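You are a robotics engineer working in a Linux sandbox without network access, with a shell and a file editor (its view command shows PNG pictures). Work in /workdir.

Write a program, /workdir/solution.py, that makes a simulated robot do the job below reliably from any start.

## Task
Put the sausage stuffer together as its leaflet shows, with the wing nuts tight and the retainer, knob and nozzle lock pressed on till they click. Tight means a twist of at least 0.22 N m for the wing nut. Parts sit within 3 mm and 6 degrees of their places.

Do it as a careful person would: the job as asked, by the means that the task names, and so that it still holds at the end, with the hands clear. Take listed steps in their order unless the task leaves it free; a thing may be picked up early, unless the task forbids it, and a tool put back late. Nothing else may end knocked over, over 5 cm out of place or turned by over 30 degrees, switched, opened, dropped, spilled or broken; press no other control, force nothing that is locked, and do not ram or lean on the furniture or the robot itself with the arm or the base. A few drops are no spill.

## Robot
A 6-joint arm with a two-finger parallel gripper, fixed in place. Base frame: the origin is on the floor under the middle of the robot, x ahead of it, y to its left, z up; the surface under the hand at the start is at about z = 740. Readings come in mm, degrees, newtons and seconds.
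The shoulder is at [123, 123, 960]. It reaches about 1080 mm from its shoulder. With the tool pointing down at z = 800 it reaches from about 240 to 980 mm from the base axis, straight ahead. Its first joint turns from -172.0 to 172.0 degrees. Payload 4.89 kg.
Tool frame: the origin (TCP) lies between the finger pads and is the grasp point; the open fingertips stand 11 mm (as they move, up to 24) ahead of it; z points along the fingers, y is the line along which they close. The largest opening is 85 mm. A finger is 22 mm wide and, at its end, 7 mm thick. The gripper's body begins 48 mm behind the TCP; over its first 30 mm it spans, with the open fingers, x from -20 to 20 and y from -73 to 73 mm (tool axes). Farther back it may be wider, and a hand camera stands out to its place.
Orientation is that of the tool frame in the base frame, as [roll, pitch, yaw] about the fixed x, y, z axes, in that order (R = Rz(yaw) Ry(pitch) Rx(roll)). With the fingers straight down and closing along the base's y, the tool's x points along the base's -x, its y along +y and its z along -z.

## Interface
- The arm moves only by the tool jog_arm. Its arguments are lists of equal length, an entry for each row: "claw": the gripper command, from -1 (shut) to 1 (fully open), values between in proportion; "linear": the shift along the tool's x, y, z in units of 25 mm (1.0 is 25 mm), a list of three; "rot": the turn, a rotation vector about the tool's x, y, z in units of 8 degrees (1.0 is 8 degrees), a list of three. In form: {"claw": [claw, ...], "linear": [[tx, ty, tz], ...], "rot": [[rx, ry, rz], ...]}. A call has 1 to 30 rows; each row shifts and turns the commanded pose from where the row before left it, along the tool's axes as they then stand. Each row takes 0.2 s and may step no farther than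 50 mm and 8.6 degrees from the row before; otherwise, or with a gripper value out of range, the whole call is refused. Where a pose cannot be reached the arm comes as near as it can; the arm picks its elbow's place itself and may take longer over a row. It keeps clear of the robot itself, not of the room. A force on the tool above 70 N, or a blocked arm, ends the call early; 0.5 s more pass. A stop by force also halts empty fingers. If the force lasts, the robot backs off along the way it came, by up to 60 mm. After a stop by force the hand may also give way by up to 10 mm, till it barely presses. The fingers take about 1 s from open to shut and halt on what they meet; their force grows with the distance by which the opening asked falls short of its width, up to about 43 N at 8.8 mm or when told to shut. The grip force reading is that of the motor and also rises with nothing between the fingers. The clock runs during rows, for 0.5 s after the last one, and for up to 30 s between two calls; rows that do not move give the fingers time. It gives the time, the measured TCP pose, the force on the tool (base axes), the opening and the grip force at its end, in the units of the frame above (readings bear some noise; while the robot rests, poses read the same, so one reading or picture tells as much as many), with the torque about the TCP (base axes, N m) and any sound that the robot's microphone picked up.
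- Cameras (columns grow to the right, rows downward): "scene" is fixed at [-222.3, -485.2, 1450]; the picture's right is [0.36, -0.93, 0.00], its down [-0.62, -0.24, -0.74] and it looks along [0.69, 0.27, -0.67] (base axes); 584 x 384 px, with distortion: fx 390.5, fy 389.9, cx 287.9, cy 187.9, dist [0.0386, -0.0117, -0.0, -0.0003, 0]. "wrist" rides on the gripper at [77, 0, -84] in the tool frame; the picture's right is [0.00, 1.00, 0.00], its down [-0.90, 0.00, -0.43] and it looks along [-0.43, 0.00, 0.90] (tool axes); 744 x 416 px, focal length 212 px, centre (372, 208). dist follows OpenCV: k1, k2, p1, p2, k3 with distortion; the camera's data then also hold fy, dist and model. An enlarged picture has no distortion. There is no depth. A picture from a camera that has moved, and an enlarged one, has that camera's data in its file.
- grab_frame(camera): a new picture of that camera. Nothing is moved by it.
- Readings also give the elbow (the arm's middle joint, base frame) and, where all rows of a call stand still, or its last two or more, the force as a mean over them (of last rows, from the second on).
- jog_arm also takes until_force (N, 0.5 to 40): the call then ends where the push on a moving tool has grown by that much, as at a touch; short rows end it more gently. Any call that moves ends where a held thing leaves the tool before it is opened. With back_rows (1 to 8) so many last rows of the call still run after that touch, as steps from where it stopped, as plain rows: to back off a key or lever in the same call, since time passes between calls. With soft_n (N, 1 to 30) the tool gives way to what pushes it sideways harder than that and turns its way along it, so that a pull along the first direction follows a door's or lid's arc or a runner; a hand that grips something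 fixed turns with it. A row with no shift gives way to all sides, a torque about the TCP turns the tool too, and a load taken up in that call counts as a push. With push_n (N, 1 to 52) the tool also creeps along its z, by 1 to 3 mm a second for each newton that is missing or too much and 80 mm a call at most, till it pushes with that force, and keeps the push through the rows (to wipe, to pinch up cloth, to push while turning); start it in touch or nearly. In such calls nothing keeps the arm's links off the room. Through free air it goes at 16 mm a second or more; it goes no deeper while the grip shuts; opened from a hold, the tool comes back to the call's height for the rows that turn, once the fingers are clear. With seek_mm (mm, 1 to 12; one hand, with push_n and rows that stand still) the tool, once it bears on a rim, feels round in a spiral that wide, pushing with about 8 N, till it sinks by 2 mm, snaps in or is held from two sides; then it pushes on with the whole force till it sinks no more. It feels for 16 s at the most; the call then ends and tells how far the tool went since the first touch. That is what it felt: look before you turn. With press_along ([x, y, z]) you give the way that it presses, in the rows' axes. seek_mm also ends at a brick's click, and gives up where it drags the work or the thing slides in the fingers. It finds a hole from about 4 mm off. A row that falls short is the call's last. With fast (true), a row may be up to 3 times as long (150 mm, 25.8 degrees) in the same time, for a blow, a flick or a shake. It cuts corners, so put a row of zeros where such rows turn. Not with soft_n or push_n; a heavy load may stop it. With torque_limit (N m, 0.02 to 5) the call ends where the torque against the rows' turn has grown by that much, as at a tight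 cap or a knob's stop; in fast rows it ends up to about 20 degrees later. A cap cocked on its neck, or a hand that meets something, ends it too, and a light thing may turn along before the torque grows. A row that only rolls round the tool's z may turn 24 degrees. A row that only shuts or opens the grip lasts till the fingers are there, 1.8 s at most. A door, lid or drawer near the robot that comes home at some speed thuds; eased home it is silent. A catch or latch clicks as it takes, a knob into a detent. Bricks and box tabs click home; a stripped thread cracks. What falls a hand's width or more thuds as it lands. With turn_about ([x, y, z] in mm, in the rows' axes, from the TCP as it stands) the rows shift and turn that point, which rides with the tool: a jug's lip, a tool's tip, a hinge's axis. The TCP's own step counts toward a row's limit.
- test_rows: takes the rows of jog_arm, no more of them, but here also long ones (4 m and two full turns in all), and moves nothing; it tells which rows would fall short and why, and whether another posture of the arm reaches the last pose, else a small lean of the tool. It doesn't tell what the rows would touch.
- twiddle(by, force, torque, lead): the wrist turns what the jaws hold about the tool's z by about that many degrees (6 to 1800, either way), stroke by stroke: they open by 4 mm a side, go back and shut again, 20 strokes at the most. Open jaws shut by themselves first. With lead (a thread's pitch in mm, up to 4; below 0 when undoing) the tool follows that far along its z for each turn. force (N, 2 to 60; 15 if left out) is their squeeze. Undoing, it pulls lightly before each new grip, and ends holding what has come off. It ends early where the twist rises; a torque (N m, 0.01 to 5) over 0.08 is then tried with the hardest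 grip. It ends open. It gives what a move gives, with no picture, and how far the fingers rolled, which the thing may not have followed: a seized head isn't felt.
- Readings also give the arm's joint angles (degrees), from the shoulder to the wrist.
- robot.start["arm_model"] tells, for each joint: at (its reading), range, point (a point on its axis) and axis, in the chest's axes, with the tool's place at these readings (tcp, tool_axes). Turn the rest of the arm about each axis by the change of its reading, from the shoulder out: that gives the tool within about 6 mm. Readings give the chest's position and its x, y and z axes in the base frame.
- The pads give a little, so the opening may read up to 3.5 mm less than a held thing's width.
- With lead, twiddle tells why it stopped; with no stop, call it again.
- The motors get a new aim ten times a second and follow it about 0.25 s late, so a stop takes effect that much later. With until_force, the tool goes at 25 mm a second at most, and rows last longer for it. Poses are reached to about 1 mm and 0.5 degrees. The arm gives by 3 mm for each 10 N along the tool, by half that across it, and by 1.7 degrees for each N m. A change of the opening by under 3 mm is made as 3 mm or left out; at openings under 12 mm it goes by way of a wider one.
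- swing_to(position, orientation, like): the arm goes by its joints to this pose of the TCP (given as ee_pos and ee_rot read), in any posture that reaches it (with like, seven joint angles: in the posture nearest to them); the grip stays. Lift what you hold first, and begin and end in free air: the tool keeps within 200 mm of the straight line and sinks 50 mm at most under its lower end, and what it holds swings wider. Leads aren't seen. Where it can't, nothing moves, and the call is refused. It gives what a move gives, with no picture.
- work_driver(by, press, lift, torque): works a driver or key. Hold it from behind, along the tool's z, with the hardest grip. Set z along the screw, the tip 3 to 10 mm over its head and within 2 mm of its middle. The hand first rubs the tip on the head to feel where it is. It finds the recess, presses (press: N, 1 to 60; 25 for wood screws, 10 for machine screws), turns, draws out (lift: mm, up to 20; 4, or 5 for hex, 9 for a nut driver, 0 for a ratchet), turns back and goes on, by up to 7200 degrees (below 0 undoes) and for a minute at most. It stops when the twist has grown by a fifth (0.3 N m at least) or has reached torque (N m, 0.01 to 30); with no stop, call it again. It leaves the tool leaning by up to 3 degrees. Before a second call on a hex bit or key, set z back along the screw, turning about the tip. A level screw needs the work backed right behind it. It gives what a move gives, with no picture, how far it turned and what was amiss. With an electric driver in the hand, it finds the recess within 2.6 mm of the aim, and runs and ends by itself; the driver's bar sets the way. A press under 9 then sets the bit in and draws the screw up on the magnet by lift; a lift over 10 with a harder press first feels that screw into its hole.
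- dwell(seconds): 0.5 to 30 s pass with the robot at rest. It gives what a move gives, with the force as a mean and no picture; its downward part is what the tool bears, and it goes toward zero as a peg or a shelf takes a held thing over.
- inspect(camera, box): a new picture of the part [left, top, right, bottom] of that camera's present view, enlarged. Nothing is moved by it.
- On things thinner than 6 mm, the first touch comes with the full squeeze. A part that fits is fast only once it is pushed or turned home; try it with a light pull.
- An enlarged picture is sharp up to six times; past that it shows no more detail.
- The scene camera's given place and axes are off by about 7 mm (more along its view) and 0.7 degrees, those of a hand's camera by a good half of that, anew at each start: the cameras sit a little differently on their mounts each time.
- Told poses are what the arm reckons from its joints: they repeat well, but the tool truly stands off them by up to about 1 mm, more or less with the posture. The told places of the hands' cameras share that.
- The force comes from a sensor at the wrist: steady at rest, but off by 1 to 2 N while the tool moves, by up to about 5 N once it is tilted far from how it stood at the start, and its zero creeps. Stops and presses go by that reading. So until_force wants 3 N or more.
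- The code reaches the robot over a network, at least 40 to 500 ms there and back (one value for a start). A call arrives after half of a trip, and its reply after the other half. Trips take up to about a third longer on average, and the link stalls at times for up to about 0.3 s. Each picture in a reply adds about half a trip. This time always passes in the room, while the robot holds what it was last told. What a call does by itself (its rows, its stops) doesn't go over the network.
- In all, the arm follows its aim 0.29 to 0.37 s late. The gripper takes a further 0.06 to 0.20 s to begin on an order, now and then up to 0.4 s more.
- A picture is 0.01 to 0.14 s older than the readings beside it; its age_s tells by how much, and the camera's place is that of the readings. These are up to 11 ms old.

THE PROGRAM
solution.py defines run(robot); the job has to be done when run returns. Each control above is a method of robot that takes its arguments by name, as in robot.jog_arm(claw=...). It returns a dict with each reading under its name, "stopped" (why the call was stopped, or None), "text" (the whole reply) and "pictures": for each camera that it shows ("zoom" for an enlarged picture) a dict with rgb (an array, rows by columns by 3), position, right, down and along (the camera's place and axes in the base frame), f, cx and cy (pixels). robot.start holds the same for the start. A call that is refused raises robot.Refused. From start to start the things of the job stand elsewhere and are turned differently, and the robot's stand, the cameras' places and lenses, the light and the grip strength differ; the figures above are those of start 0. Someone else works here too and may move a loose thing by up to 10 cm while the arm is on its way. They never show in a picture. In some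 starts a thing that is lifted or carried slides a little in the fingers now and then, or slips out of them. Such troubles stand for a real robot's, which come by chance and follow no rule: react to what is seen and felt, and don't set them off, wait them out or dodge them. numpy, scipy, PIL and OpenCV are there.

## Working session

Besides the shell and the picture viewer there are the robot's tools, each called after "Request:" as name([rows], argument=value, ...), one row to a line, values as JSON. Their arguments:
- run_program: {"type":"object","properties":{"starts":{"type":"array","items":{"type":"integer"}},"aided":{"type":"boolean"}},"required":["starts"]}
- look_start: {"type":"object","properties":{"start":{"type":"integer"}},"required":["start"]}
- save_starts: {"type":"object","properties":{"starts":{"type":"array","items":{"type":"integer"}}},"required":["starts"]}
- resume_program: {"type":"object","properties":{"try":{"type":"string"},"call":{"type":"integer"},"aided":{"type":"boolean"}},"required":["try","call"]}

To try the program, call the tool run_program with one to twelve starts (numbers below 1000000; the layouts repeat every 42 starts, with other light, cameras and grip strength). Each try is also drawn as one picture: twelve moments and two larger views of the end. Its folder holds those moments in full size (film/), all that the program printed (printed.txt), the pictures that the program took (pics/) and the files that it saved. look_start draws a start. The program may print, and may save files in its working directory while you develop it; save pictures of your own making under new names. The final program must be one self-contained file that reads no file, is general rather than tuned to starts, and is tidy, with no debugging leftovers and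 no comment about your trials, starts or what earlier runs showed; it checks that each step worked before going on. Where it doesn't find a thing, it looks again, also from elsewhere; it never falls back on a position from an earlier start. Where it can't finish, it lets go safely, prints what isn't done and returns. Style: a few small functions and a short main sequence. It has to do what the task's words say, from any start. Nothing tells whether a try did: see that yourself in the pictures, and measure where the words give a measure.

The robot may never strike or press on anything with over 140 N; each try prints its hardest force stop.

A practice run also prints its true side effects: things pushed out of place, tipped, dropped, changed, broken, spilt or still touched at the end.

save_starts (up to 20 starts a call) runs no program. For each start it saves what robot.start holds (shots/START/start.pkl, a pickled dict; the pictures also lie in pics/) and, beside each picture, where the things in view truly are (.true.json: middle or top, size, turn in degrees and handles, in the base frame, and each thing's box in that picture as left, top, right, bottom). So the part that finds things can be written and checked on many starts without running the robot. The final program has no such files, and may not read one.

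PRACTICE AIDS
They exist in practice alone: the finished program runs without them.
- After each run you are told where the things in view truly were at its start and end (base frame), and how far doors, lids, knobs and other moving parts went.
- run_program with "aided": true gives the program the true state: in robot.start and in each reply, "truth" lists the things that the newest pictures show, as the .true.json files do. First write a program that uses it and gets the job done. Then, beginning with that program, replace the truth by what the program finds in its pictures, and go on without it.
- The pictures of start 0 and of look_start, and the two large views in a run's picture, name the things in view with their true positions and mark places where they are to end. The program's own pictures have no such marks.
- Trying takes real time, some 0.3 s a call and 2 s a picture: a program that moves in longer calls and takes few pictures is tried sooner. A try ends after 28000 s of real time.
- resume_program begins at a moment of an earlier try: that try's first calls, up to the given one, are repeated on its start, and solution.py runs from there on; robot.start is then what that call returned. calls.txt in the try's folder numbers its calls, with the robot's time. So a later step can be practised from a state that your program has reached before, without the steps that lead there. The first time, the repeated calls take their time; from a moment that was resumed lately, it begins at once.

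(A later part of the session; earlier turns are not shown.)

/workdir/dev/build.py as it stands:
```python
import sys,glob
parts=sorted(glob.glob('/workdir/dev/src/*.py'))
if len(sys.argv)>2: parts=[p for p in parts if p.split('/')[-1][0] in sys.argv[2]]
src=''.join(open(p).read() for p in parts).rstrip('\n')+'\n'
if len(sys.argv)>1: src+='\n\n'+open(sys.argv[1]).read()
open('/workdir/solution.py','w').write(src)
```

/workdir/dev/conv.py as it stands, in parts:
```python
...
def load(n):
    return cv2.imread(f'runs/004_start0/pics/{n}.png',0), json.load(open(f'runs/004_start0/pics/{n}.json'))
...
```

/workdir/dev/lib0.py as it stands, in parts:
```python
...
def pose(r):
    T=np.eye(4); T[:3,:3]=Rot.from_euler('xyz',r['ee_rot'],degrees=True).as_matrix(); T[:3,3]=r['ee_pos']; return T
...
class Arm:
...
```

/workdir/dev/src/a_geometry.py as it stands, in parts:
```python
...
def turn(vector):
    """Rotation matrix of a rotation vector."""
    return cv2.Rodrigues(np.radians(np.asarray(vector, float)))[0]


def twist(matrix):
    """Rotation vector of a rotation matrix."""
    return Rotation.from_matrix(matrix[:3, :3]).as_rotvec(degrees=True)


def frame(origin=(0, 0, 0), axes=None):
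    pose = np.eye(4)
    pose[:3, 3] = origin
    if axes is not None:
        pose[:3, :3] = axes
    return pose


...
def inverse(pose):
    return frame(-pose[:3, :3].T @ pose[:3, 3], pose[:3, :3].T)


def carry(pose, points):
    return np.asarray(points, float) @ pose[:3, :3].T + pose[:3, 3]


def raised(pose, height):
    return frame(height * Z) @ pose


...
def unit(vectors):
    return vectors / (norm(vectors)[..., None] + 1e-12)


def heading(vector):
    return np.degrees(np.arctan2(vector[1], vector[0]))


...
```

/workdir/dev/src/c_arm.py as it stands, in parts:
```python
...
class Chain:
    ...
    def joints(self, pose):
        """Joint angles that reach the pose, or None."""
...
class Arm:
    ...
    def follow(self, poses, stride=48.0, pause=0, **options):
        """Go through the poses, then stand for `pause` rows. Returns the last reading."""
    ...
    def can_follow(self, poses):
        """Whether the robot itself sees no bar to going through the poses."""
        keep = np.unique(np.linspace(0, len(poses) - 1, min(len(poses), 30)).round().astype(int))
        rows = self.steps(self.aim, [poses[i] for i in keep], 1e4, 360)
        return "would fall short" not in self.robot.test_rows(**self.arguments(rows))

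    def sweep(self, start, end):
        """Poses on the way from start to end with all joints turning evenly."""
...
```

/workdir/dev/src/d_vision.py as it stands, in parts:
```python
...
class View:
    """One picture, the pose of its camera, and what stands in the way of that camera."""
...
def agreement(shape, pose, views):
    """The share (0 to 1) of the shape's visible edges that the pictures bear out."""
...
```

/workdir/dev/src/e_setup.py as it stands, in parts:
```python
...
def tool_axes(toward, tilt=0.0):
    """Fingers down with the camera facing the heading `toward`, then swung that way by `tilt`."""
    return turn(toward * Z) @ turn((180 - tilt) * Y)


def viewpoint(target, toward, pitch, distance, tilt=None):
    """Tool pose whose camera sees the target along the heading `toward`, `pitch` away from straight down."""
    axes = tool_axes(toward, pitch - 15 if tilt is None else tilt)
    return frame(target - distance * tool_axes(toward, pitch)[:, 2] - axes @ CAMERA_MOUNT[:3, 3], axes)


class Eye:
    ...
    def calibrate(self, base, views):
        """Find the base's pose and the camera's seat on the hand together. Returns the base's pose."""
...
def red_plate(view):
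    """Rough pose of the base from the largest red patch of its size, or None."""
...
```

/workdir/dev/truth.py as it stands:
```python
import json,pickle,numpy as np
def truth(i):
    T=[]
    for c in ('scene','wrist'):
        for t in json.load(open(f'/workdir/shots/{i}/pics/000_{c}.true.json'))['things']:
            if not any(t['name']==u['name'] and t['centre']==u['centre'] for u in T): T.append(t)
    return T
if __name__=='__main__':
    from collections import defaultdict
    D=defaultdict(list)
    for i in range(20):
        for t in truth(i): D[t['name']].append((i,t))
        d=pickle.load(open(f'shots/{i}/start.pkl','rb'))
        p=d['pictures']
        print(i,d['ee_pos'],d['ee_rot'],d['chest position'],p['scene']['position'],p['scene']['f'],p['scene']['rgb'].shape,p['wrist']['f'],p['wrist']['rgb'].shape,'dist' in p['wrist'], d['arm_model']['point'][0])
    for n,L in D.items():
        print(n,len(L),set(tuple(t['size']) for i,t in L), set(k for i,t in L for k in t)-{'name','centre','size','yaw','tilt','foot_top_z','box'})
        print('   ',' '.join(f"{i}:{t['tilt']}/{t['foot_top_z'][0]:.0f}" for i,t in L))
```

```bash
cd /workdir; cat > dev/t3.py <<'E'
exec(open('dev/load.py').read())
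from truth import truth
from collections import defaultdict
D=defaultdict(list)
for i in range(20):
    s=pickle.load(open(f'shots/{i}/start.pkl','rb'))
    b=[x for x in (red_plate(View(s['pictures'][c])) for c in('wrist','scene')) if x is not None][0]
    b=frame(b[:3,3],turn(-135*Z))
    for t in truth(i): D[t['name']].append(np.r_[carry(inverse(b),t['centre'])[:2],np.hypot(t['centre'][0]-60,t['centre'][1])])
for n,v in D.items(): print(n,np.min(v,0).round(),np.max(v,0).round())
E
python3 dev/t3.py
cat > dev/x_survey.py <<'E'
import pickle, time
def run(robot):
    arm = Arm(robot); eye = Eye(arm); log = []
    def go(p):
        if arm.chain.joints(p) is None: print('no ik'); return False
        path = arm.sweep(arm.aim, p)
        if not arm.can_follow(path): print('cannot'); return False
        arm.follow(path, pause=3); print(arm.reading['time'], np.round(arm.pose[:3,3]), np.round(arm.pose[:3,3]-p[:3,3],1)); return True
    def shoot(t, r, tag):
        v = eye.shoot(t, r); log.append((tag, dict(rgb=v.rgb, f=v.f, cx=v.centre[0]+.5, cy=v.centre[1]+.5, position=v.pose[:3,3], right=(v.tool@CAMERA_MOUNT)[:3,0], down=(v.tool@CAMERA_MOUNT)[:3,1], along=(v.tool@CAMERA_MOUNT)[:3,2]), v.tool, arm.gap)); return v
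    base = [b for b in (red_plate(View(robot.start['pictures'][c])) for c in ('wrist','scene')) if b is not None][0]
    arm.follow([raised(arm.pose, 1100-arm.pose[2,3])])
    back = heading(base[:3,1])
    go(viewpoint(carry(base,(0,-25,0)), back, 12, 410))
    v = shoot(carry(base,(0,-25,20)), 130, 'first'); base = red_plate(v)
    base = fit(BASE, base, [v], (10,6,3,2), (20,20,2,.02,.02,10)); back = heading(base[:3,1])
    views = [v]; mid = carry(base,(0,-25,70))
    for yaw,pitch,dist,tilt in [(80,45,400,30),(80,5,340,0),(0,60,330,35),(0,10,280,-20),(-80,5,340,0),(-80,45,400,30)]:
        if go(viewpoint(mid, back+yaw, pitch, dist, tilt)): views.append(shoot(mid,135,'cal'))
    base = eye.calibrate(base, views)
    print('base', base[:3,3].round(2), heading(base[:3,0]), 'mount', (inverse(CAMERA_MOUNT)@eye.mount)[:3,3].round(2), twist(inverse(CAMERA_MOUNT)@eye.mount).round(2), agreement(BASE,base,views))
    for s in (1,-1):
        for cx,cy in ((210,-120),(380,-120)):
            cam = carry(base,(s*cx,cy,400)); ax = tool_axes(back,-5)
            for k in range(8):
                p = frame(cam-ax@CAMERA_MOUNT[:3,3]-k*30*unit(cam*[1,1,0]),ax); q = arm.chain.joints(p)
                if q is not None and q[2]>15: break
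            if go(p):
                shoot(carry(base,(s*300,-140,0)),135,'survey'); shoot(carry(base,(s*300,20,0)),135,'survey')
    arm.follow([], pause=1); shoot(carry(arm.pose,(0,0,0)),40,'fingers')
    sc = robot.inspect(camera='scene', box=[0,0,584,384])['pictures']['zoom']
    pickle.dump(dict(log=log, base=base, mount=eye.mount, scene=sc), open('log.pkl','wb'))
E
python3 dev/build.py dev/x_survey.py
```

```text
outlet cup [-423.  -81.  554.] [-212.   62.  875.]
gasket [-401. -192.  574.] [-372. -159.  860.]
plunger [-417.    0.  717.] [-216.   76.  979.]
piston seal [-317. -189.  511.] [-287. -160.  798.]
barrel [-416.  -48.  668.] [-237.   69.  974.]
cross head [-429.  -98.  652.] [-319.   21.  979.]
guide bush [ 259. -227.  420.] [465.  99. 825.]
washer [ 183. -192.  371.] [ 288. -166.  575.]
steel nozzle [ 311. -215.  430.] [486.  70. 841.]
wide nozzle [ 260. -210.  421.] [476.  78. 810.]
thin nozzle [ 165. -128.  476.] [480.  97. 835.]
retainer disc [-314. -229.  457.] [-147.  -13.  764.]
wing nut [ 139. -224.  432.] [434.  87. 818.]
palm knob [ 131. -124.  511.] [254.  55. 725.]
```

Request:
run_program(starts=[0,2,3,4,5,7,8,9,10,11,13,17], aided=true)

```text
start 0: the program ran to its end; ended at 45 s after 41 calls; force stops 0; side effects: none; picture: runs/007_start0/film.png
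truly, at the start (base frame, mm): outlet cup middle [748.0, -74.0, 774.0], turned -136.0 degrees; gasket middle [785.0, 117.0, 760.0], turned -136.0 degrees; plunger middle [827.0, -154.0, 839.0], turned -136.0 degrees; piston seal middle [724.0, 58.0, 761.0], turned -136.0 degrees; barrel middle [885.0, -28.0, 810.0], turned -135.0 degrees; cross head middle [838.0, 32.0, 756.0], turned 37.0 degrees; guide bush middle [363.0, -566.0, 760.0], turned -63.0 degrees; washer middle [367.0, -282.0, 759.0], turned -137.0 degrees; washer middle [316.0, -330.0, 759.0], turned -137.0 degrees; steel nozzle middle [168.0, -470.0, 752.0], turned 50.0 degrees; wide nozzle middle [445.0, -457.0, 792.0], turned 70.0 degrees; thin nozzle middle [396.0, -359.0, 782.0], turned -142.0 degrees; retainer disc middle [679.0, 14.0, 755.0], turned -120.0 degrees; wing nut middle [553.0, -442.0, 758.0], turned -94.0 degrees; wing nut middle [363.0, -425.0, 758.0], turned 49.0 degrees; palm knob middle [493.0, -496.0, 768.0], turned 31.0 degrees
truly, at the end (base frame, mm): outlet cup middle [748.0, -74.0, 774.0], turned -136.0 degrees; gasket middle [785.0, 117.0, 760.0], turned -136.0 degrees; plunger middle [827.0, -154.0, 839.0], turned -136.0 degrees; piston seal middle [724.0, 58.0, 761.0], turned -136.0 degrees; barrel middle [885.0, -28.0, 810.0], turned -135.0 degrees; cross head middle [838.0, 32.0, 756.0], turned 37.0 degrees; guide bush middle [363.0, -566.0, 760.0], turned -63.0 degrees; washer middle [367.0, -282.0, 759.0], turned -137.0 degrees; washer middle [316.0, -330.0, 759.0], turned -137.0 degrees; steel nozzle middle [168.0, -470.0, 752.0], turned 50.0 degrees; wide nozzle middle [445.0, -457.0, 792.0], turned 70.0 degrees; thin nozzle middle [396.0, -359.0, 782.0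], turned -142.0 degrees; retainer disc middle [679.0, 14.0, 755.0], turned -120.0 degrees; wing nut middle [553.0, -442.0, 758.0], turned -94.0 degrees; wing nut middle [363.0, -425.0, 758.0], turned 49.0 degrees; palm knob middle [493.0, -496.0, 768.0], turned 31.0 degrees
3.8 [ 607. -251. 1069.] [ 0.4 -0.2 -0. ]
8.9 [ 471. -359. 1072.] [ 0.3  0.3 -0.2]
11.7 [ 653. -232. 1078.] [-0.2  0.4  0.5]
15.8 [ 490. -136.  964.] [-0.6 -0.   0.3]
20.0 [ 610. -256.  993.] [-0.4  0.2 -0.2]
23.8 [ 587. -298. 1078.] [ 0.4  0.5 -0.1]
26.6 [ 714. -117. 1072.] [-0.8  0.2  0.1]
base [ 628.45 -275.21  755.3 ] -134.99104440909184 mount [-1.21 -4.13 -3.69] [-0.25  0.09 -0.2 ] 0.8994711502298427
32.7 [ 445. -388. 1065.] [ 0.3  0.3 -0.1]
35.5 [ 325. -508. 1065.] [ 0.5 -0.1 -0.2]
40.2 [ 741.  -90. 1064.] [-0.   0.6 -0.7]
42.9 [ 861.   30. 1064.] [-0.8  1.3 -0.9]

start 2: the program ran to its end; ended at 46 s after 41 calls; force stops 0; side effects: none; picture: runs/007_start2/film.png
truly, at the start (base frame, mm): outlet cup middle [597.0, -137.0, 774.0], turned -135.0 degrees; gasket middle [631.0, 55.0, 760.0], turned -135.0 degrees; plunger middle [824.0, -101.0, 839.0], turned 52.0 degrees; piston seal middle [571.0, -6.0, 761.0], turned -135.0 degrees; barrel middle [693.0, -214.0, 810.0], turned -80.0 degrees; cross head middle [744.0, -15.0, 756.0], turned -126.0 degrees; guide bush middle [95.0, -419.0, 753.0], turned -126.0 degrees; washer middle [222.0, -363.0, 759.0], turned -135.0 degrees; washer middle [173.0, -413.0, 759.0], turned -135.0 degrees; steel nozzle middle [150.0, -521.0, 761.0], turned 77.0 degrees; wide nozzle middle [221.0, -647.0, 792.0], turned 179.0 degrees; thin nozzle middle [371.0, -479.0, 782.0], turned -78.0 degrees; retainer disc middle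 [513.0, -64.0, 755.0], turned -135.0 degrees; wing nut middle [225.0, -419.0, 758.0], turned -154.0 degrees; wing nut middle [281.0, -677.0, 758.0], turned 62.0 degrees; palm knob middle [324.0, -437.0, 768.0], turned -135.0 degrees
truly, at the end (base frame, mm): outlet cup middle [597.0, -137.0, 774.0], turned -135.0 degrees; gasket middle [631.0, 55.0, 760.0], turned -135.0 degrees; plunger middle [824.0, -101.0, 839.0], turned 52.0 degrees; piston seal middle [571.0, -6.0, 761.0], turned -135.0 degrees; barrel middle [693.0, -214.0, 810.0], turned -80.0 degrees; cross head middle [744.0, -15.0, 756.0], turned -126.0 degrees; guide bush middle [95.0, -419.0, 753.0], turned -126.0 degrees; washer middle [222.0, -363.0, 759.0], turned -135.0 degrees; washer middle [173.0, -413.0, 759.0], turned -135.0 degrees; steel nozzle middle [150.0, -521.0, 761.0], turned 77.0 degrees; wide nozzle middle [221.0, -647.0, 792.0], turned 179.0 degrees; thin nozzle middle [371.0, -479.0, 782.0], turned -78.0 degrees; retainer disc middle [513.0, -64.0, 755.0], turned -135.0 degrees; wing nut middle [225.0, -419.0, 758.0], turned -154.0 degrees; wing nut middle [281.0, -677.0, 758.0], turned 62.0 degrees; palm knob middle [324.0, -437.0, 768.0], turned -135.0 degrees
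4.1 [ 463. -319. 1069.] [-0.1 -0.2 -0.2]
9.2 [ 331. -430. 1075.] [ 0.4 -0.5 -0.6]
12.1 [ 512. -302. 1081.] [-0.   0.2 -0.4]
16.2 [ 350. -207.  967.] [ 0.1 -0.8 -0.4]
19.8 [ 469. -326.  997.] [-0.2 -0.4 -0. ]
23.7 [ 446. -368. 1082.] [ 0.5 -0.1  0.5]
26.6 [ 573. -187. 1076.] [-0.2  0.1  0.1]
base [ 487.53 -346.53  755.08] -135.07328512073525 mount [-0.59 -2.97  0.37] [ 0.04 -0.19 -0.05] 0.8761366656150561
33.2 [ 303. -460. 1064.] [-0.3 -0.5 -0.3]
36.0 [ 182. -580. 1064.] [-0.3 -0.7 -0.8]
40.9 [ 600. -163. 1064.] [-0.3 -0.4 -0.8]
43.8 [ 720.  -43. 1064.] [-0.5 -0.6 -0.8]

start 3: the program ran to its end; ended at 43 s after 41 calls; force stops 0; side effects: none; picture: runs/007_start3/film.png
truly, at the start (base frame, mm): outlet cup middle [811.0, -73.0, 774.0], turned -132.0 degrees; gasket middle [835.0, 120.0, 760.0], turned -132.0 degrees; plunger middle [894.0, -148.0, 839.0], turned -132.0 degrees; piston seal middle [779.0, 57.0, 761.0], turned -132.0 degrees; barrel middle [979.0, -29.0, 810.0], turned 10.0 degrees; cross head middle [887.0, 20.0, 756.0], turned -132.0 degrees; guide bush middle [455.0, -553.0, 760.0], turned -160.0 degrees; washer middle [434.0, -293.0, 759.0], turned -135.0 degrees; washer middle [385.0, -342.0, 759.0], turned -135.0 degrees; steel nozzle middle [346.0, -390.0, 761.0], turned -100.0 degrees; wide nozzle middle [415.0, -668.0, 752.0], turned 132.0 degrees; thin nozzle middle [589.0, -459.0, 782.0], turned -130.0 degrees; retainer disc middle [714.0, 24.0, 755.0], turned 5.0 degrees; wing nut middle [531.0, -315.0, 748.0], turned 158.0 degrees; wing nut middle [241.0, -435.0, 750.0], turned 143.0 degrees; palm knob middle [544.0, -402.0, 768.0], turned -135.0 degrees
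truly, at the end (base frame, mm): outlet cup middle [811.0, -73.0, 774.0], turned -132.0 degrees; gasket middle [835.0, 120.0, 760.0], turned -132.0 degrees; plunger middle [894.0, -148.0, 839.0], turned -132.0 degrees; piston seal middle [779.0, 57.0, 761.0], turned -132.0 degrees; barrel middle [979.0, -29.0, 810.0], turned 10.0 degrees; cross head middle [887.0, 20.0, 756.0], turned -132.0 degrees; guide bush middle [455.0, -553.0, 760.0], turned -160.0 degrees; washer middle [434.0, -293.0, 759.0], turned -135.0 degrees; washer middle [385.0, -342.0, 759.0], turned -135.0 degrees; steel nozzle middle [346.0, -390.0, 761.0], turned -100.0 degrees; wide nozzle middle [415.0, -668.0, 752.0], turned 132.0 degrees; thin nozzle middle [589.0, -459.0, 782.0], turned -130.0 degrees; retainer disc middle [714.0, 24.0, 755.0], turned 5.0 degrees; wing nut middle [531.0, -315.0, 748.0], turned 158.0 degrees; palm knob middle [544.0, -402.0, 768.0], turned -135.0 degrees; barrel board middle [864.0, -20.0, 753.0], turned -132.0 degrees
4.6 [ 670. -250. 1069.] [ 0.2 -0.4 -0.1]
9.3 [ 533. -360. 1072.] [-0.3 -0.2 -0. ]
12.0 [ 714. -232. 1078.] [0.1 0.3 0.1]
15.8 [ 552. -137.  964.] [0.3 0.2 0.3]
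19.8 [ 671. -256.  994.] [-0.7  0.1  0.1]
23.6 [ 648. -298. 1078.] [-0.2  0.1 -0.1]
26.3 [ 774. -117. 1072.] [-0.  -0.1  0.3]
base [ 696.74 -275.86  754.28] -135.2342327064977 mount [ 3.91 -0.15 -0.17] [-0.29 -0.09  0.44] 0.7173905502454242
32.0 [ 513. -388. 1063.] [ 0.  -0.1 -0.5]
34.6 [ 392. -507. 1063.] [-0.6  0.1 -1. ]
39.1 [ 811.  -92. 1063.] [-0.4 -0.6 -0.9]
41.5 [ 872.   22. 1063.] [-0.1 -0.2 -0.8]

start 4: the program ran to its end; ended at 48 s after 41 calls; force stops 0; side effects: none; picture: runs/007_start4/film.png
truly, at the start (base frame, mm): outlet cup middle [707.0, -120.0, 774.0], turned -135.0 degrees; gasket middle [742.0, 71.0, 760.0], turned -135.0 degrees; plunger middle [786.0, -199.0, 839.0], turned -135.0 degrees; piston seal middle [682.0, 11.0, 761.0], turned -135.0 degrees; barrel middle [908.0, -74.0, 810.0], turned -137.0 degrees; cross head middle [824.0, -93.0, 756.0], turned 134.0 degrees; guide bush middle [363.0, -578.0, 760.0], turned -73.0 degrees; washer middle [322.0, -313.0, 759.0], turned -134.0 degrees; washer middle [273.0, -363.0, 759.0], turned -134.0 degrees; steel nozzle middle [169.0, -450.0, 760.0], turned -35.0 degrees; wide nozzle middle [298.0, -675.0, 752.0], turned -58.0 degrees; thin nozzle middle [395.0, -384.0, 782.0], turned -57.0 degrees; retainer disc middle [594.0, 7.0, 752.0], turned 152.0 degrees; wing nut middle [424.0, -451.0, 758.0], turned 108.0 degrees; wing nut middle [232.0, -553.0, 748.0], turned -159.0 degrees; palm knob middle [507.0, -462.0, 768.0], turned 81.0 degrees
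truly, at the end (base frame, mm): outlet cup middle [707.0, -120.0, 774.0], turned -135.0 degrees; gasket middle [742.0, 71.0, 760.0], turned -135.0 degrees; plunger middle [786.0, -199.0, 839.0], turned -135.0 degrees; piston seal middle [682.0, 11.0, 761.0], turned -135.0 degrees; barrel middle [908.0, -74.0, 810.0], turned -137.0 degrees; cross head middle [824.0, -93.0, 756.0], turned 134.0 degrees; guide bush middle [363.0, -578.0, 760.0], turned -73.0 degrees; washer middle [322.0, -313.0, 759.0], turned -134.0 degrees; washer middle [273.0, -363.0, 759.0], turned -134.0 degrees; thin nozzle middle [395.0, -384.0, 782.0], turned -57.0 degrees; retainer disc middle [594.0, 7.0, 752.0], turned 152.0 degrees; wing nut middle [424.0, -451.0, 758.0], turned 108.0 degrees; palm knob middle [507.0, -462.0, 768.0], turned 81.0 degrees; nozzle lock middle [350.0, -501.0, 758.0], turned 126.0 degrees; barrel board middle [763.0, -70.0, 753.0], turned -135.0 degrees
4.4 [ 562. -282. 1069.] [ 0.2  0.3 -0.1]
9.7 [ 431. -388. 1076.] [-0.1 -0.3 -0.1]
12.7 [ 612. -260. 1082.] [-0.   0.  -0.1]
16.9 [ 450. -165.  968.] [-0.  -0.3 -0. ]
21.2 [ 570. -284.  998.] [-0.3  0.3 -0.4]
25.2 [ 546. -327. 1082.] [-1.  -0.2 -0.3]
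28.2 [ 673. -145. 1076.] [-0.4 -0.2  0.1]
base [ 594.63 -308.94  755.62] -134.81276799880075 mount [-0.19  3.61  3.38] [-0.05 -0.01 -0.13] 0.9024857596738523
34.6 [ 410. -423. 1066.] [-0.2 -0.3  0.7]
37.7 [ 290. -543. 1065.] [-0.6 -0.4  0.4]
42.8 [ 706. -125. 1065.] [-0.5 -0.1 -0.4]
45.9 [ 825.   -4. 1065.] [-0.9 -0.4 -0.3]

start 5: the program ran to its end; ended at 49 s after 41 calls; force stops 0; side effects: none; picture: runs/007_start5/film.png
truly, at the start (base frame, mm): outlet cup middle [857.0, -162.0, 774.0], turned -137.0 degrees; gasket middle [899.0, 28.0, 760.0], turned -137.0 degrees; plunger middle [910.0, -224.0, 839.0], turned 46.0 degrees; piston seal middle [837.0, -29.0, 761.0], turned -137.0 degrees; barrel middle [999.0, -138.0, 810.0], turned -77.0 degrees; cross head middle [978.0, -17.0, 756.0], turned 51.0 degrees; guide bush middle [585.0, -637.0, 760.0], turned 169.0 degrees; washer middle [469.0, -399.0, 759.0], turned -135.0 degrees; washer middle [420.0, -448.0, 759.0], turned -135.0 degrees; steel nozzle middle [274.0, -602.0, 752.0], turned -167.0 degrees; wide nozzle middle [512.0, -672.0, 792.0], turned -113.0 degrees; thin nozzle middle [388.0, -707.0, 750.0], turned -52.0 degrees; retainer disc middle [742.0, -68.0, 755.0], turned -74.0 degrees; wing nut middle [652.0, -564.0, 758.0], turned 65.0 degrees; wing nut middle [389.0, -485.0, 758.0], turned 159.0 degrees; palm knob middle [508.0, -450.0, 768.0], turned -13.0 degrees
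truly, at the end (base frame, mm): outlet cup middle [857.0, -162.0, 774.0], turned -137.0 degrees; gasket middle [899.0, 28.0, 760.0], turned -137.0 degrees; plunger middle [910.0, -224.0, 839.0], turned 46.0 degrees; piston seal middle [837.0, -29.0, 761.0], turned -137.0 degrees; barrel middle [999.0, -138.0, 810.0], turned -77.0 degrees; cross head middle [978.0, -17.0, 756.0], turned 51.0 degrees; guide bush middle [585.0, -637.0, 760.0], turned 169.0 degrees; washer middle [469.0, -399.0, 759.0], turned -135.0 degrees; washer middle [420.0, -448.0, 759.0], turned -135.0 degrees; steel nozzle middle [274.0, -602.0, 752.0], turned -167.0 degrees; wide nozzle middle [512.0, -672.0, 792.0], turned -113.0 degrees; thin nozzle middle [388.0, -707.0, 750.0], turned -52.0 degrees; retainer disc middle [742.0, -68.0, 755.0], turned -74.0 degrees; wing nut middle [652.0, -564.0, 758.0], turned 65.0 degrees; wing nut middle [389.0, -485.0, 758.0], turned 159.0 degrees; palm knob middle [508.0, -450.0, 768.0], turned -13.0 degrees
3.9 [ 718. -361. 1068.] [-0.2  0.8 -0.4]
8.9 [ 577. -458. 1080.] [-0.5  0.2  0.2]
12.0 [ 759. -331. 1085.] [-0.   0.7 -0.1]
16.4 [ 597. -235.  971.] [-0.2  0.1  0.1]
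21.3 [ 717. -355. 1001.] [-0.2  0.1  0.2]
25.6 [ 693. -397. 1085.] [ 0.2  0.2 -0.1]
28.6 [ 820. -216. 1079.] [-0.6 -0.1 -0.1]
base [ 735.02 -380.42  754.97] -134.9623453356273 mount [-2.87 -1.22  5.66] [ 0.13 -0.32  0.01] 0.7538430733140058
34.8 [ 550. -494. 1064.] [-0.5  0.  -0.5]
38.0 [ 430. -614. 1064.] [-0.6  0.1  0.1]
43.2 [ 847. -196. 1064.] [-0.3  0.5 -0.3]
46.2 [ 877.  -73. 1064.] [-0.3  0.  -0.3]

start 7: the program ran to its end; ended at 47 s after 41 calls; force stops 0; side effects: none; picture: runs/007_start7/film.png
truly, at the start (base frame, mm): outlet cup middle [860.0, -99.0, 774.0], turned -133.0 degrees; gasket middle [889.0, 93.0, 760.0], turned -133.0 degrees; plunger middle [942.0, -176.0, 839.0], turned -133.0 degrees; piston seal middle [831.0, 31.0, 761.0], turned -133.0 degrees; barrel middle [989.0, -83.0, 810.0], turned 67.0 degrees; cross head middle [938.0, -8.0, 756.0], turned -133.0 degrees; guide bush middle [580.0, -568.0, 760.0], turned -131.0 degrees; washer middle [469.0, -328.0, 759.0], turned -135.0 degrees; washer middle [420.0, -378.0, 759.0], turned -135.0 degrees; steel nozzle middle [345.0, -525.0, 756.0], turned -26.0 degrees; wide nozzle middle [361.0, -393.0, 792.0], turned 11.0 degrees; thin nozzle middle [610.0, -490.0, 782.0], turned 20.0 degrees; retainer disc middle [775.0, -28.0, 755.0], turned -133.0 degrees; wing nut middle [279.0, -456.0, 750.0], turned 131.0 degrees; wing nut middle [435.0, -448.0, 758.0], turned 48.0 degrees; palm knob middle [508.0, -369.0, 768.0], turned 111.0 degrees
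truly, at the end (base frame, mm): outlet cup middle [860.0, -99.0, 774.0], turned -133.0 degrees; gasket middle [889.0, 93.0, 760.0], turned -133.0 degrees; plunger middle [942.0, -176.0, 839.0], turned -133.0 degrees; piston seal middle [831.0, 31.0, 761.0], turned -133.0 degrees; barrel middle [989.0, -83.0, 810.0], turned 67.0 degrees; cross head middle [938.0, -8.0, 756.0], turned -133.0 degrees; guide bush middle [580.0, -568.0, 760.0], turned -131.0 degrees; washer middle [469.0, -328.0, 759.0], turned -135.0 degrees; washer middle [420.0, -378.0, 759.0], turned -135.0 degrees; steel nozzle middle [345.0, -525.0, 756.0], turned -26.0 degrees; wide nozzle middle [361.0, -393.0, 792.0], turned 11.0 degrees; thin nozzle middle [610.0, -490.0, 782.0], turned 20.0 degrees; retainer disc middle [775.0, -28.0, 755.0], turned -133.0 degrees; wing nut middle [279.0, -456.0, 750.0], turned 131.0 degrees; wing nut middle [435.0, -448.0, 758.0], turned 48.0 degrees; palm knob middle [508.0, -369.0, 768.0], turned 111.0 degrees
5.2 [ 715. -282. 1069.] [-0.2  0.1 -0.1]
10.1 [ 574. -395. 1074.] [ 0.1 -0.   0.1]
13.0 [ 755. -268. 1080.] [-0.6  0.4 -0.4]
17.1 [ 594. -172.  966.] [0.1 0.4 0.1]
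21.6 [ 714. -292.  996.] [ 0.1  0.1 -0.2]
25.7 [ 689. -334. 1080.] [-0.8  0.  -0.3]
28.6 [ 817. -153. 1073.] [-0.3  0.8 -0.7]
base [ 734.32 -311.05  755.64] -135.03564978090964 mount [-0.14 -0.46 -0.53] [ 0.19  0.25 -0.17] 0.9083390795424491
34.9 [ 550. -424. 1065.] [-0.4  0.  -0. ]
37.8 [ 429. -543. 1065.] [-0.8  0.5 -0.2]
42.7 [ 846. -126. 1064.] [-0.8  0.4 -0.5]
45.2 [ 877.  -11. 1064.] [-0.7 -0.  -0.6]

start 8: the program ran to its end; ended at 43 s after 41 calls; force stops 0; side effects: none; picture: runs/007_start8/film.png
truly, at the start (base frame, mm): outlet cup middle [711.0, -254.0, 774.0], turned -132.0 degrees; gasket middle [736.0, -61.0, 760.0], turned -132.0 degrees; plunger middle [885.0, -164.0, 839.0], turned 64.0 degrees; piston seal middle [679.0, -124.0, 761.0], turned -132.0 degrees; barrel middle [868.0, -271.0, 810.0], turned -39.0 degrees; cross head middle [787.0, -161.0, 756.0], turned -132.0 degrees; guide bush middle [387.0, -656.0, 760.0], turned -158.0 degrees; washer middle [328.0, -470.0, 759.0], turned -135.0 degrees; washer middle [279.0, -519.0, 759.0], turned -135.0 degrees; steel nozzle middle [354.0, -788.0, 761.0], turned 63.0 degrees; wide nozzle middle [184.0, -583.0, 792.0], turned 107.0 degrees; thin nozzle middle [477.0, -687.0, 782.0], turned 102.0 degrees; retainer disc middle [560.0, -202.0, 753.0], turned -123.0 degrees; wing nut middle [428.0, -493.0, 748.0], turned 131.0 degrees; wing nut middle [331.0, -640.0, 758.0], turned -9.0 degrees; palm knob middle [381.0, -558.0, 768.0], turned -136.0 degrees
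truly, at the end (base frame, mm): outlet cup middle [711.0, -254.0, 774.0], turned -132.0 degrees; gasket middle [736.0, -61.0, 760.0], turned -132.0 degrees; plunger middle [885.0, -164.0, 839.0], turned 64.0 degrees; piston seal middle [679.0, -124.0, 761.0], turned -132.0 degrees; barrel middle [868.0, -271.0, 810.0], turned -39.0 degrees; cross head middle [787.0, -161.0, 756.0], turned -132.0 degrees; guide bush middle [387.0, -656.0, 760.0], turned -158.0 degrees; washer middle [328.0, -470.0, 759.0], turned -135.0 degrees; washer middle [279.0, -519.0, 759.0], turned -135.0 degrees; steel nozzle middle [354.0, -788.0, 761.0], turned 63.0 degrees; wide nozzle middle [184.0, -583.0, 792.0], turned 107.0 degrees; thin nozzle middle [477.0, -687.0, 782.0], turned 102.0 degrees; retainer disc middle [560.0, -202.0, 753.0], turned -123.0 degrees; wing nut middle [428.0, -493.0, 748.0], turned 131.0 degrees; wing nut middle [331.0, -640.0, 758.0], turned -9.0 degrees; palm knob middle [381.0, -558.0, 768.0], turned -136.0 degrees
4.3 [ 569. -420. 1068.] [-0.3  0.2 -0.7]
9.0 [ 434. -536. 1068.] [0.5 0.2 0.1]
11.6 [ 615. -408. 1075.] [0.5 0.1 0.3]
15.4 [ 452. -312.  961.] [-0.1 -0.   0.5]
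19.7 [ 573. -431.  990.] [ 0.5  0.5 -0. ]
23.3 [ 549. -474. 1074.] [-0.   0.2 -0.1]
25.9 [ 676. -293. 1068.] [ 0.5 -0.2 -0.1]
base [ 593.63 -452.4   755.89] -135.07412150920734 mount [ 1.98  2.41 -5.75] [ 0.08 -0.29  0.22] 0.9029436445566736
31.7 [ 410. -564. 1065.] [ 0.8  0.2 -0.2]
34.3 [ 290. -685. 1065.] [ 0.8 -0.4  0.1]
39.0 [ 707. -267. 1065.] [ 0.4  0.7 -0.4]
41.5 [ 827. -147. 1065.] [ 0.2  0.7 -0.3]

start 9: the program ran to its end; ended at 44 s after 41 calls; force stops 0; side effects: none; picture: runs/007_start9/film.png
truly, at the start (base frame, mm): outlet cup middle [934.0, -46.0, 774.0], turned 154.0 degrees; gasket middle [755.0, 88.0, 760.0], turned -135.0 degrees; plunger middle [798.0, -183.0, 839.0], turned -135.0 degrees; piston seal middle [695.0, 29.0, 761.0], turned -135.0 degrees; barrel middle [819.0, -94.0, 810.0], turned 133.0 degrees; cross head middle [801.0, -14.0, 756.0], turned -135.0 degrees; guide bush middle [332.0, -700.0, 750.0], turned 23.0 degrees; washer middle [328.0, -328.0, 759.0], turned -135.0 degrees; washer middle [279.0, -378.0, 759.0], turned -135.0 degrees; steel nozzle middle [223.0, -522.0, 758.0], turned 171.0 degrees; wide nozzle middle [276.0, -581.0, 792.0], turned 175.0 degrees; thin nozzle middle [508.0, -522.0, 782.0], turned -130.0 degrees; retainer disc middle [725.0, -112.0, 755.0], turned 136.0 degrees; wing nut middle [392.0, -350.0, 758.0], turned 32.0 degrees; wing nut middle [411.0, -536.0, 758.0], turned 38.0 degrees; palm knob middle [424.0, -423.0, 768.0], turned 147.0 degrees
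truly, at the end (base frame, mm): outlet cup middle [934.0, -46.0, 774.0], turned 154.0 degrees; gasket middle [755.0, 88.0, 760.0], turned -135.0 degrees; plunger middle [798.0, -183.0, 839.0], turned -135.0 degrees; piston seal middle [695.0, 29.0, 761.0], turned -135.0 degrees; barrel middle [819.0, -94.0, 810.0], turned 133.0 degrees; cross head middle [801.0, -14.0, 756.0], turned -135.0 degrees; guide bush middle [332.0, -700.0, 750.0], turned 23.0 degrees; washer middle [328.0, -328.0, 759.0], turned -135.0 degrees; washer middle [279.0, -378.0, 759.0], turned -135.0 degrees; steel nozzle middle [223.0, -522.0, 758.0], turned 171.0 degrees; wide nozzle middle [276.0, -581.0, 792.0], turned 175.0 degrees; thin nozzle middle [508.0, -522.0, 782.0], turned -130.0 degrees; retainer disc middle [725.0, -112.0, 755.0], turned 136.0 degrees; wing nut middle [392.0, -350.0, 758.0], turned 32.0 degrees; wing nut middle [411.0, -536.0, 758.0], turned 38.0 degrees; palm knob middle [424.0, -423.0, 768.0], turned 147.0 degrees
5.1 [ 564. -274. 1069.] [-0.1  0.3 -0.3]
10.1 [ 436. -389. 1072.] [ 0.6  0.2 -0.7]
12.7 [ 618. -263. 1079.] [ 0.8  0.6 -0.3]
16.5 [ 456. -166.  964.] [ 0.3  0.6 -0.2]
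20.6 [ 574. -286.  995.] [-0.3  0.5  0. ]
24.2 [ 551. -329. 1079.] [ 0.1  0.3 -0.3]
26.9 [ 679. -148. 1072.] [ 0.2  0.5 -0.5]
base [ 594.72 -309.86  755.29] -134.91382574772237 mount [-0.63  2.3  -0.78] [ 0.21 -0.17 -0.46] 0.8455083062057384
32.9 [ 410. -423. 1064.] [ 0.4  0.6 -0.3]
35.4 [ 290. -544. 1064.] [ 0.7  0.  -0.2]
40.0 [ 706. -125. 1064.] [-0.1  0.6 -0.8]
42.7 [ 826.   -5. 1064.] [ 0.1  0.6 -0.9]

start 10: the program ran to its end; ended at 47 s after 38 calls; force stops 0; side effects: none; picture: runs/007_start10/film.png
truly, at the start (base frame, mm): outlet cup middle [884.0, -156.0, 774.0], turned -135.0 degrees; gasket middle [919.0, 36.0, 760.0], turned -135.0 degrees; plunger middle [1018.0, -204.0, 839.0], turned 8.0 degrees; piston seal middle [858.0, -24.0, 761.0], turned -135.0 degrees; barrel middle [940.0, -107.0, 810.0], turned -51.0 degrees; cross head middle [1039.0, -14.0, 755.0], turned 47.0 degrees; guide bush middle [510.0, -489.0, 760.0], turned -132.0 degrees; washer middle [496.0, -347.0, 759.0], turned -133.0 degrees; washer middle [449.0, -398.0, 759.0], turned -133.0 degrees; steel nozzle middle [442.0, -609.0, 757.0], turned 21.0 degrees; wide nozzle middle [491.0, -548.0, 792.0], turned -52.0 degrees; thin nozzle middle [653.0, -525.0, 782.0], turned -172.0 degrees; retainer disc middle [770.0, -35.0, 754.0], turned 150.0 degrees; wing nut middle [587.0, -388.0, 758.0], turned 57.0 degrees; wing nut middle [593.0, -568.0, 758.0], turned 23.0 degrees; palm knob middle [630.0, -436.0, 768.0], turned 179.0 degrees
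truly, at the end (base frame, mm): outlet cup middle [884.0, -156.0, 774.0], turned -135.0 degrees; gasket middle [919.0, 36.0, 760.0], turned -135.0 degrees; plunger middle [1018.0, -204.0, 839.0], turned 8.0 degrees; piston seal middle [858.0, -24.0, 761.0], turned -135.0 degrees; barrel middle [940.0, -107.0, 810.0], turned -51.0 degrees; cross head middle [1039.0, -14.0, 755.0], turned 47.0 degrees; guide bush middle [510.0, -489.0, 760.0], turned -132.0 degrees; washer middle [496.0, -347.0, 759.0], turned -133.0 degrees; washer middle [449.0, -398.0, 759.0], turned -133.0 degrees; steel nozzle middle [442.0, -609.0, 757.0], turned 21.0 degrees; wide nozzle middle [491.0, -548.0, 792.0], turned -52.0 degrees; thin nozzle middle [653.0, -525.0, 782.0], turned -172.0 degrees; retainer disc middle [770.0, -35.0, 754.0], turned 150.0 degrees; wing nut middle [587.0, -388.0, 758.0], turned 57.0 degrees; wing nut middle [593.0, -568.0, 758.0], turned 23.0 degrees; palm knob middle [630.0, -436.0, 768.0], turned 179.0 degrees
4.8 [ 741. -321. 1069.] [0.2 0.4 0.1]
10.0 [ 608. -428. 1075.] [ 0.3 -0.1  0.3]
13.2 [ 789. -301. 1081.] [ 0.3  0.2 -0.2]
17.7 [ 626. -205.  967.] [-0.5  0.2  0.9]
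22.8 [ 746. -325.  997.] [-0.5 -0.1  0. ]
27.2 [ 722. -367. 1082.] [-0.4  0.1  0.7]
no ik
base [ 770.53 -345.43  755.34] -134.93649114674972 mount [2.33 1.27 1.28] [ 0.02  0.1  -0.06] 0.8823296445373461
32.7 [ 586. -458. 1065.] [0.2 0.2 0.2]
35.9 [ 466. -578. 1064.] [-0.5  0.7 -0.2]
41.4 [ 852. -157. 1064.] [-0.7  0.4 -0.3]
44.3 [ 853.  -42. 1065.] [-0.4 -0.3 -0.2]

start 11: the program ran to its end; ended at 54 s after 41 calls; force stops 0; side effects: none; picture: runs/007_start11/film.png
truly, at the start (base frame, mm): outlet cup middle [742.0, -85.0, 774.0], turned -135.0 degrees; gasket middle [777.0, 107.0, 760.0], turned -135.0 degrees; plunger middle [822.0, -164.0, 839.0], turned -135.0 degrees; piston seal middle [717.0, 47.0, 761.0], turned -135.0 degrees; barrel middle [892.0, -106.0, 810.0], turned 96.0 degrees; cross head middle [942.0, 4.0, 756.0], turned -69.0 degrees; guide bush middle [484.0, -503.0, 760.0], turned -66.0 degrees; washer middle [363.0, -293.0, 759.0], turned -135.0 degrees; washer middle [314.0, -342.0, 759.0], turned -135.0 degrees; steel nozzle middle [195.0, -414.0, 758.0], turned 1.0 degrees; wide nozzle middle [286.0, -419.0, 792.0], turned 30.0 degrees; thin nozzle middle [398.0, -352.0, 782.0], turned 165.0 degrees; retainer disc middle [823.0, -40.0, 755.0], turned -40.0 degrees; wing nut middle [575.0, -429.0, 748.0], turned -56.0 degrees; wing nut middle [368.0, -473.0, 758.0], turned 31.0 degrees; palm knob middle [516.0, -360.0, 759.0], turned -49.0 degrees
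truly, at the end (base frame, mm): outlet cup middle [742.0, -85.0, 774.0], turned -135.0 degrees; gasket middle [777.0, 107.0, 760.0], turned -135.0 degrees; plunger middle [822.0, -164.0, 839.0], turned -135.0 degrees; piston seal middle [717.0, 47.0, 761.0], turned -135.0 degrees; barrel middle [892.0, -106.0, 810.0], turned 96.0 degrees; cross head middle [942.0, 4.0, 756.0], turned -69.0 degrees; guide bush middle [484.0, -503.0, 760.0], turned -66.0 degrees; washer middle [363.0, -293.0, 759.0], turned -135.0 degrees; washer middle [314.0, -342.0, 759.0], turned -135.0 degrees; steel nozzle middle [195.0, -414.0, 758.0], turned 1.0 degrees; wide nozzle middle [286.0, -419.0, 792.0], turned 30.0 degrees; thin nozzle middle [398.0, -352.0, 782.0], turned 165.0 degrees; retainer disc middle [823.0, -40.0, 755.0], turned -40.0 degrees; wing nut middle [575.0, -429.0, 748.0], turned -56.0 degrees; wing nut middle [368.0, -473.0, 758.0], turned 31.0 degrees; palm knob middle [516.0, -360.0, 759.0], turned -49.0 degrees
4.1 [ 600. -256. 1069.] [ 0.3  0.  -0.1]
9.7 [ 468. -358. 1078.] [0.7 0.2 0.5]
13.4 [ 650. -231. 1084.] [0.5 0.3 0.7]
18.1 [ 486. -135.  970.] [-0.5  0.3  0.5]
23.1 [ 607. -255. 1000.] [0.  0.6 0.5]
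27.6 [ 583. -297. 1084.] [0.2 0.5 0.1]
31.1 [ 711. -116. 1077.] [ 0.4  0.4 -0. ]
base [ 628.58 -275.49  755.09] -134.99663598845265 mount [ 0.65 -1.08  3.28] [ 0.07  0.1  -0.09] 0.8772750280394485
37.9 [ 445. -388. 1066.] [0.6 0.4 1.1]
41.7 [ 325. -508. 1066.] [0.8 0.2 1.2]
47.5 [ 741.  -90. 1064.] [0.1 1.3 0.1]
51.3 [ 861.   30. 1063.] [-0.3  1.3 -1. ]

start 13: the program ran to its end; ended at 42 s after 41 calls; force stops 0; side effects: none; picture: runs/007_start13/film.png
truly, at the start (base frame, mm): outlet cup middle [745.0, -142.0, 774.0], turned -131.0 degrees; gasket middle [766.0, 52.0, 760.0], turned -131.0 degrees; plunger middle [829.0, -215.0, 839.0], turned -131.0 degrees; piston seal middle [711.0, -12.0, 761.0], turned -131.0 degrees; barrel middle [908.0, -116.0, 810.0], turned -102.0 degrees; cross head middle [845.0, -36.0, 756.0], turned 52.0 degrees; guide bush middle [429.0, -627.0, 760.0], turned 94.0 degrees; washer middle [363.0, -363.0, 759.0], turned -135.0 degrees; washer middle [314.0, -413.0, 759.0], turned -135.0 degrees; steel nozzle middle [273.0, -552.0, 761.0], turned -67.0 degrees; wide nozzle middle [174.0, -564.0, 752.0], turned -44.0 degrees; thin nozzle middle [289.0, -676.0, 750.0], turned 109.0 degrees; retainer disc middle [657.0, -74.0, 755.0], turned -131.0 degrees; wing nut middle [405.0, -379.0, 758.0], turned 55.0 degrees; wing nut middle [387.0, -664.0, 758.0], turned 98.0 degrees; palm knob middle [544.0, -506.0, 768.0], turned -103.0 degrees
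truly, at the end (base frame, mm): outlet cup middle [745.0, -142.0, 774.0], turned -131.0 degrees; gasket middle [766.0, 52.0, 760.0], turned -131.0 degrees; plunger middle [829.0, -215.0, 839.0], turned -131.0 degrees; piston seal middle [711.0, -12.0, 761.0], turned -131.0 degrees; barrel middle [908.0, -116.0, 810.0], turned -102.0 degrees; cross head middle [845.0, -36.0, 756.0], turned 52.0 degrees; guide bush middle [429.0, -627.0, 760.0], turned 94.0 degrees; washer middle [363.0, -363.0, 759.0], turned -135.0 degrees; washer middle [314.0, -413.0, 759.0], turned -135.0 degrees; steel nozzle middle [273.0, -552.0, 761.0], turned -67.0 degrees; wide nozzle middle [174.0, -564.0, 752.0], turned -44.0 degrees; thin nozzle middle [289.0, -676.0, 750.0], turned 109.0 degrees; retainer disc middle [657.0, -74.0, 755.0], turned -131.0 degrees; wing nut middle [405.0, -379.0, 758.0], turned 55.0 degrees; wing nut middle [387.0, -664.0, 758.0], turned 98.0 degrees; palm knob middle [544.0, -506.0, 768.0], turned -103.0 degrees
4.0 [ 604. -328. 1069.] [-0.1 -0.1  0.2]
8.8 [ 464. -431. 1073.] [-0.1  0.6  0.3]
11.4 [ 645. -303. 1079.] [-0.1  0.1  0.4]
15.0 [ 483. -208.  965.] [0.  0.1 0.2]
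19.1 [ 603. -327.  995.] [0.1 0.4 0.2]
22.7 [ 580. -370. 1079.] [-0.1  0.2  0.3]
25.5 [ 706. -188. 1073.] [0.5 0.2 0.2]
base [ 627.99 -345.88  755.14] -135.18854190438387 mount [ 3.73  1.52 -0.51] [0.06 0.08 0.42] 0.8765869111889573
31.5 [ 445. -457. 1066.] [0.4 0.2 0.7]
34.0 [ 324. -577. 1066.] [0.3 0.2 0.9]
38.5 [ 743. -161. 1064.] [ 0.6  0.5 -0.5]
41.1 [ 863.  -42. 1064.] [ 0.6 -0.4 -0.4]

start 17: the program ran to its end; ended at 61 s after 41 calls; force stops 0; side effects: none; picture: runs/007_start17/film.png
truly, at the start (base frame, mm): outlet cup middle [785.0, -35.0, 774.0], turned -133.0 degrees; gasket middle [813.0, 157.0, 760.0], turned -133.0 degrees; plunger middle [868.0, -84.0, 839.0], turned -150.0 degrees; piston seal middle [755.0, 95.0, 761.0], turned -133.0 degrees; barrel middle [949.0, -23.0, 810.0], turned -87.0 degrees; cross head middle [863.0, 56.0, 756.0], turned -133.0 degrees; guide bush middle [457.0, -447.0, 760.0], turned -55.0 degrees; washer middle [399.0, -257.0, 759.0], turned -135.0 degrees; washer middle [349.0, -307.0, 759.0], turned -135.0 degrees; steel nozzle middle [290.0, -473.0, 756.0], turned -89.0 degrees; wide nozzle middle [302.0, -344.0, 792.0], turned -53.0 degrees; thin nozzle middle [461.0, -290.0, 782.0], turned -129.0 degrees; retainer disc middle [638.0, 36.0, 755.0], turned 43.0 degrees; wing nut middle [416.0, -349.0, 758.0], turned -11.0 degrees; wing nut middle [372.0, -411.0, 758.0], turned -24.0 degrees; palm knob middle [521.0, -280.0, 761.0], turned 135.0 degrees
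truly, at the end (base frame, mm): outlet cup middle [785.0, -35.0, 774.0], turned -133.0 degrees; gasket middle [813.0, 157.0, 760.0], turned -133.0 degrees; plunger middle [868.0, -84.0, 839.0], turned -150.0 degrees; piston seal middle [755.0, 95.0, 761.0], turned -133.0 degrees; barrel middle [949.0, -23.0, 810.0], turned -87.0 degrees; cross head middle [863.0, 56.0, 756.0], turned -133.0 degrees; guide bush middle [457.0, -447.0, 760.0], turned -55.0 degrees; washer middle [399.0, -257.0, 759.0], turned -135.0 degrees; washer middle [349.0, -307.0, 759.0], turned -135.0 degrees; steel nozzle middle [290.0, -473.0, 756.0], turned -89.0 degrees; wide nozzle middle [302.0, -344.0, 792.0], turned -53.0 degrees; thin nozzle middle [461.0, -290.0, 782.0], turned -129.0 degrees; retainer disc middle [638.0, 36.0, 755.0], turned 43.0 degrees; wing nut middle [416.0, -349.0, 758.0], turned -11.0 degrees; wing nut middle [372.0, -411.0, 758.0], turned -24.0 degrees; palm knob middle [521.0, -280.0, 761.0], turned 135.0 degrees
4.6 [ 635. -208. 1069.] [-0.5  0.   0.4]
10.8 [ 508. -322. 1070.] [0.2 0.2 0.3]
14.7 [ 689. -194. 1076.] [0.3 0.5 0.3]
19.9 [526. -99. 962.] [0.1 0.1 0.3]
25.3 [ 646. -217.  992.] [-0.2  0.5  0.5]
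30.4 [ 622. -260. 1076.] [-0.6  0.4 -0. ]
34.4 [ 748.  -78. 1070.] [-0.4  0.4  0.1]
base [ 662.55 -239.64  754.9 ] -135.1382626166898 mount [-3.15 -1.63 -5.12] [-0.02 -0.18  0.38] 0.8736140540556715
41.7 [ 478. -351. 1064.] [-0.5  0.1 -0.3]
46.1 [ 358. -471. 1064.] [-0.7  0.  -0.4]
52.5 [ 777.  -55. 1064.] [-0.1  0.1 -0.2]
57.0 [ 867.   61. 1063.] [-0.8  0.1 -0.9]
```

```bash
cd /workdir; ls runs | tail -12 | tr '\n' ' '; grep -h -E "^base|cannot|no ik" runs/0{07,08,09,1?}_*/printed.txt
```

```text
007_start0 007_start10 007_start11 007_start13 007_start17 007_start2 007_start3 007_start4 007_start5 007_start7 007_start8 007_start9 base [ 628.45 -275.21  755.3 ] -134.99104440909184 mount [-1.21 -4.13 -3.69] [-0.25  0.09 -0.2 ] 0.8994711502298427
no ik
base [ 770.53 -345.43  755.34] -134.93649114674972 mount [2.33 1.27 1.28] [ 0.02  0.1  -0.06] 0.8823296445373461
base [ 628.58 -275.49  755.09] -134.99663598845265 mount [ 0.65 -1.08  3.28] [ 0.07  0.1  -0.09] 0.8772750280394485
base [ 627.99 -345.88  755.14] -135.18854190438387 mount [ 3.73  1.52 -0.51] [0.06 0.08 0.42] 0.8765869111889573
base [ 662.55 -239.64  754.9 ] -135.1382626166898 mount [-3.15 -1.63 -5.12] [-0.02 -0.18  0.38] 0.8736140540556715
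base [ 487.53 -346.53  755.08] -135.07328512073525 mount [-0.59 -2.97  0.37] [ 0.04 -0.19 -0.05] 0.8761366656150561
base [ 696.74 -275.86  754.28] -135.2342327064977 mount [ 3.91 -0.15 -0.17] [-0.29 -0.09  0.44] 0.7173905502454242
base [ 594.63 -308.94  755.62] -134.81276799880075 mount [-0.19  3.61  3.38] [-0.05 -0.01 -0.13] 0.9024857596738523
base [ 735.02 -380.42  754.97] -134.9623453356273 mount [-2.87 -1.22  5.66] [ 0.13 -0.32  0.01] 0.7538430733140058
base [ 734.32 -311.05  755.64] -135.03564978090964 mount [-0.14 -0.46 -0.53] [ 0.19  0.25 -0.17] 0.9083390795424491
base [ 593.63 -452.4   755.89] -135.07412150920734 mount [ 1.98  2.41 -5.75] [ 0.08 -0.29  0.22] 0.9029436445566736
base [ 594.72 -309.86  755.29] -134.91382574772237 mount [-0.63  2.3  -0.78] [ 0.21 -0.17 -0.46] 0.8455083062057384grep: runs/008_*/printed.txt: No such file or directory
grep: runs/009_*/printed.txt: No such file or directory
grep: runs/01?_*/printed.txt: No such file or directory
```

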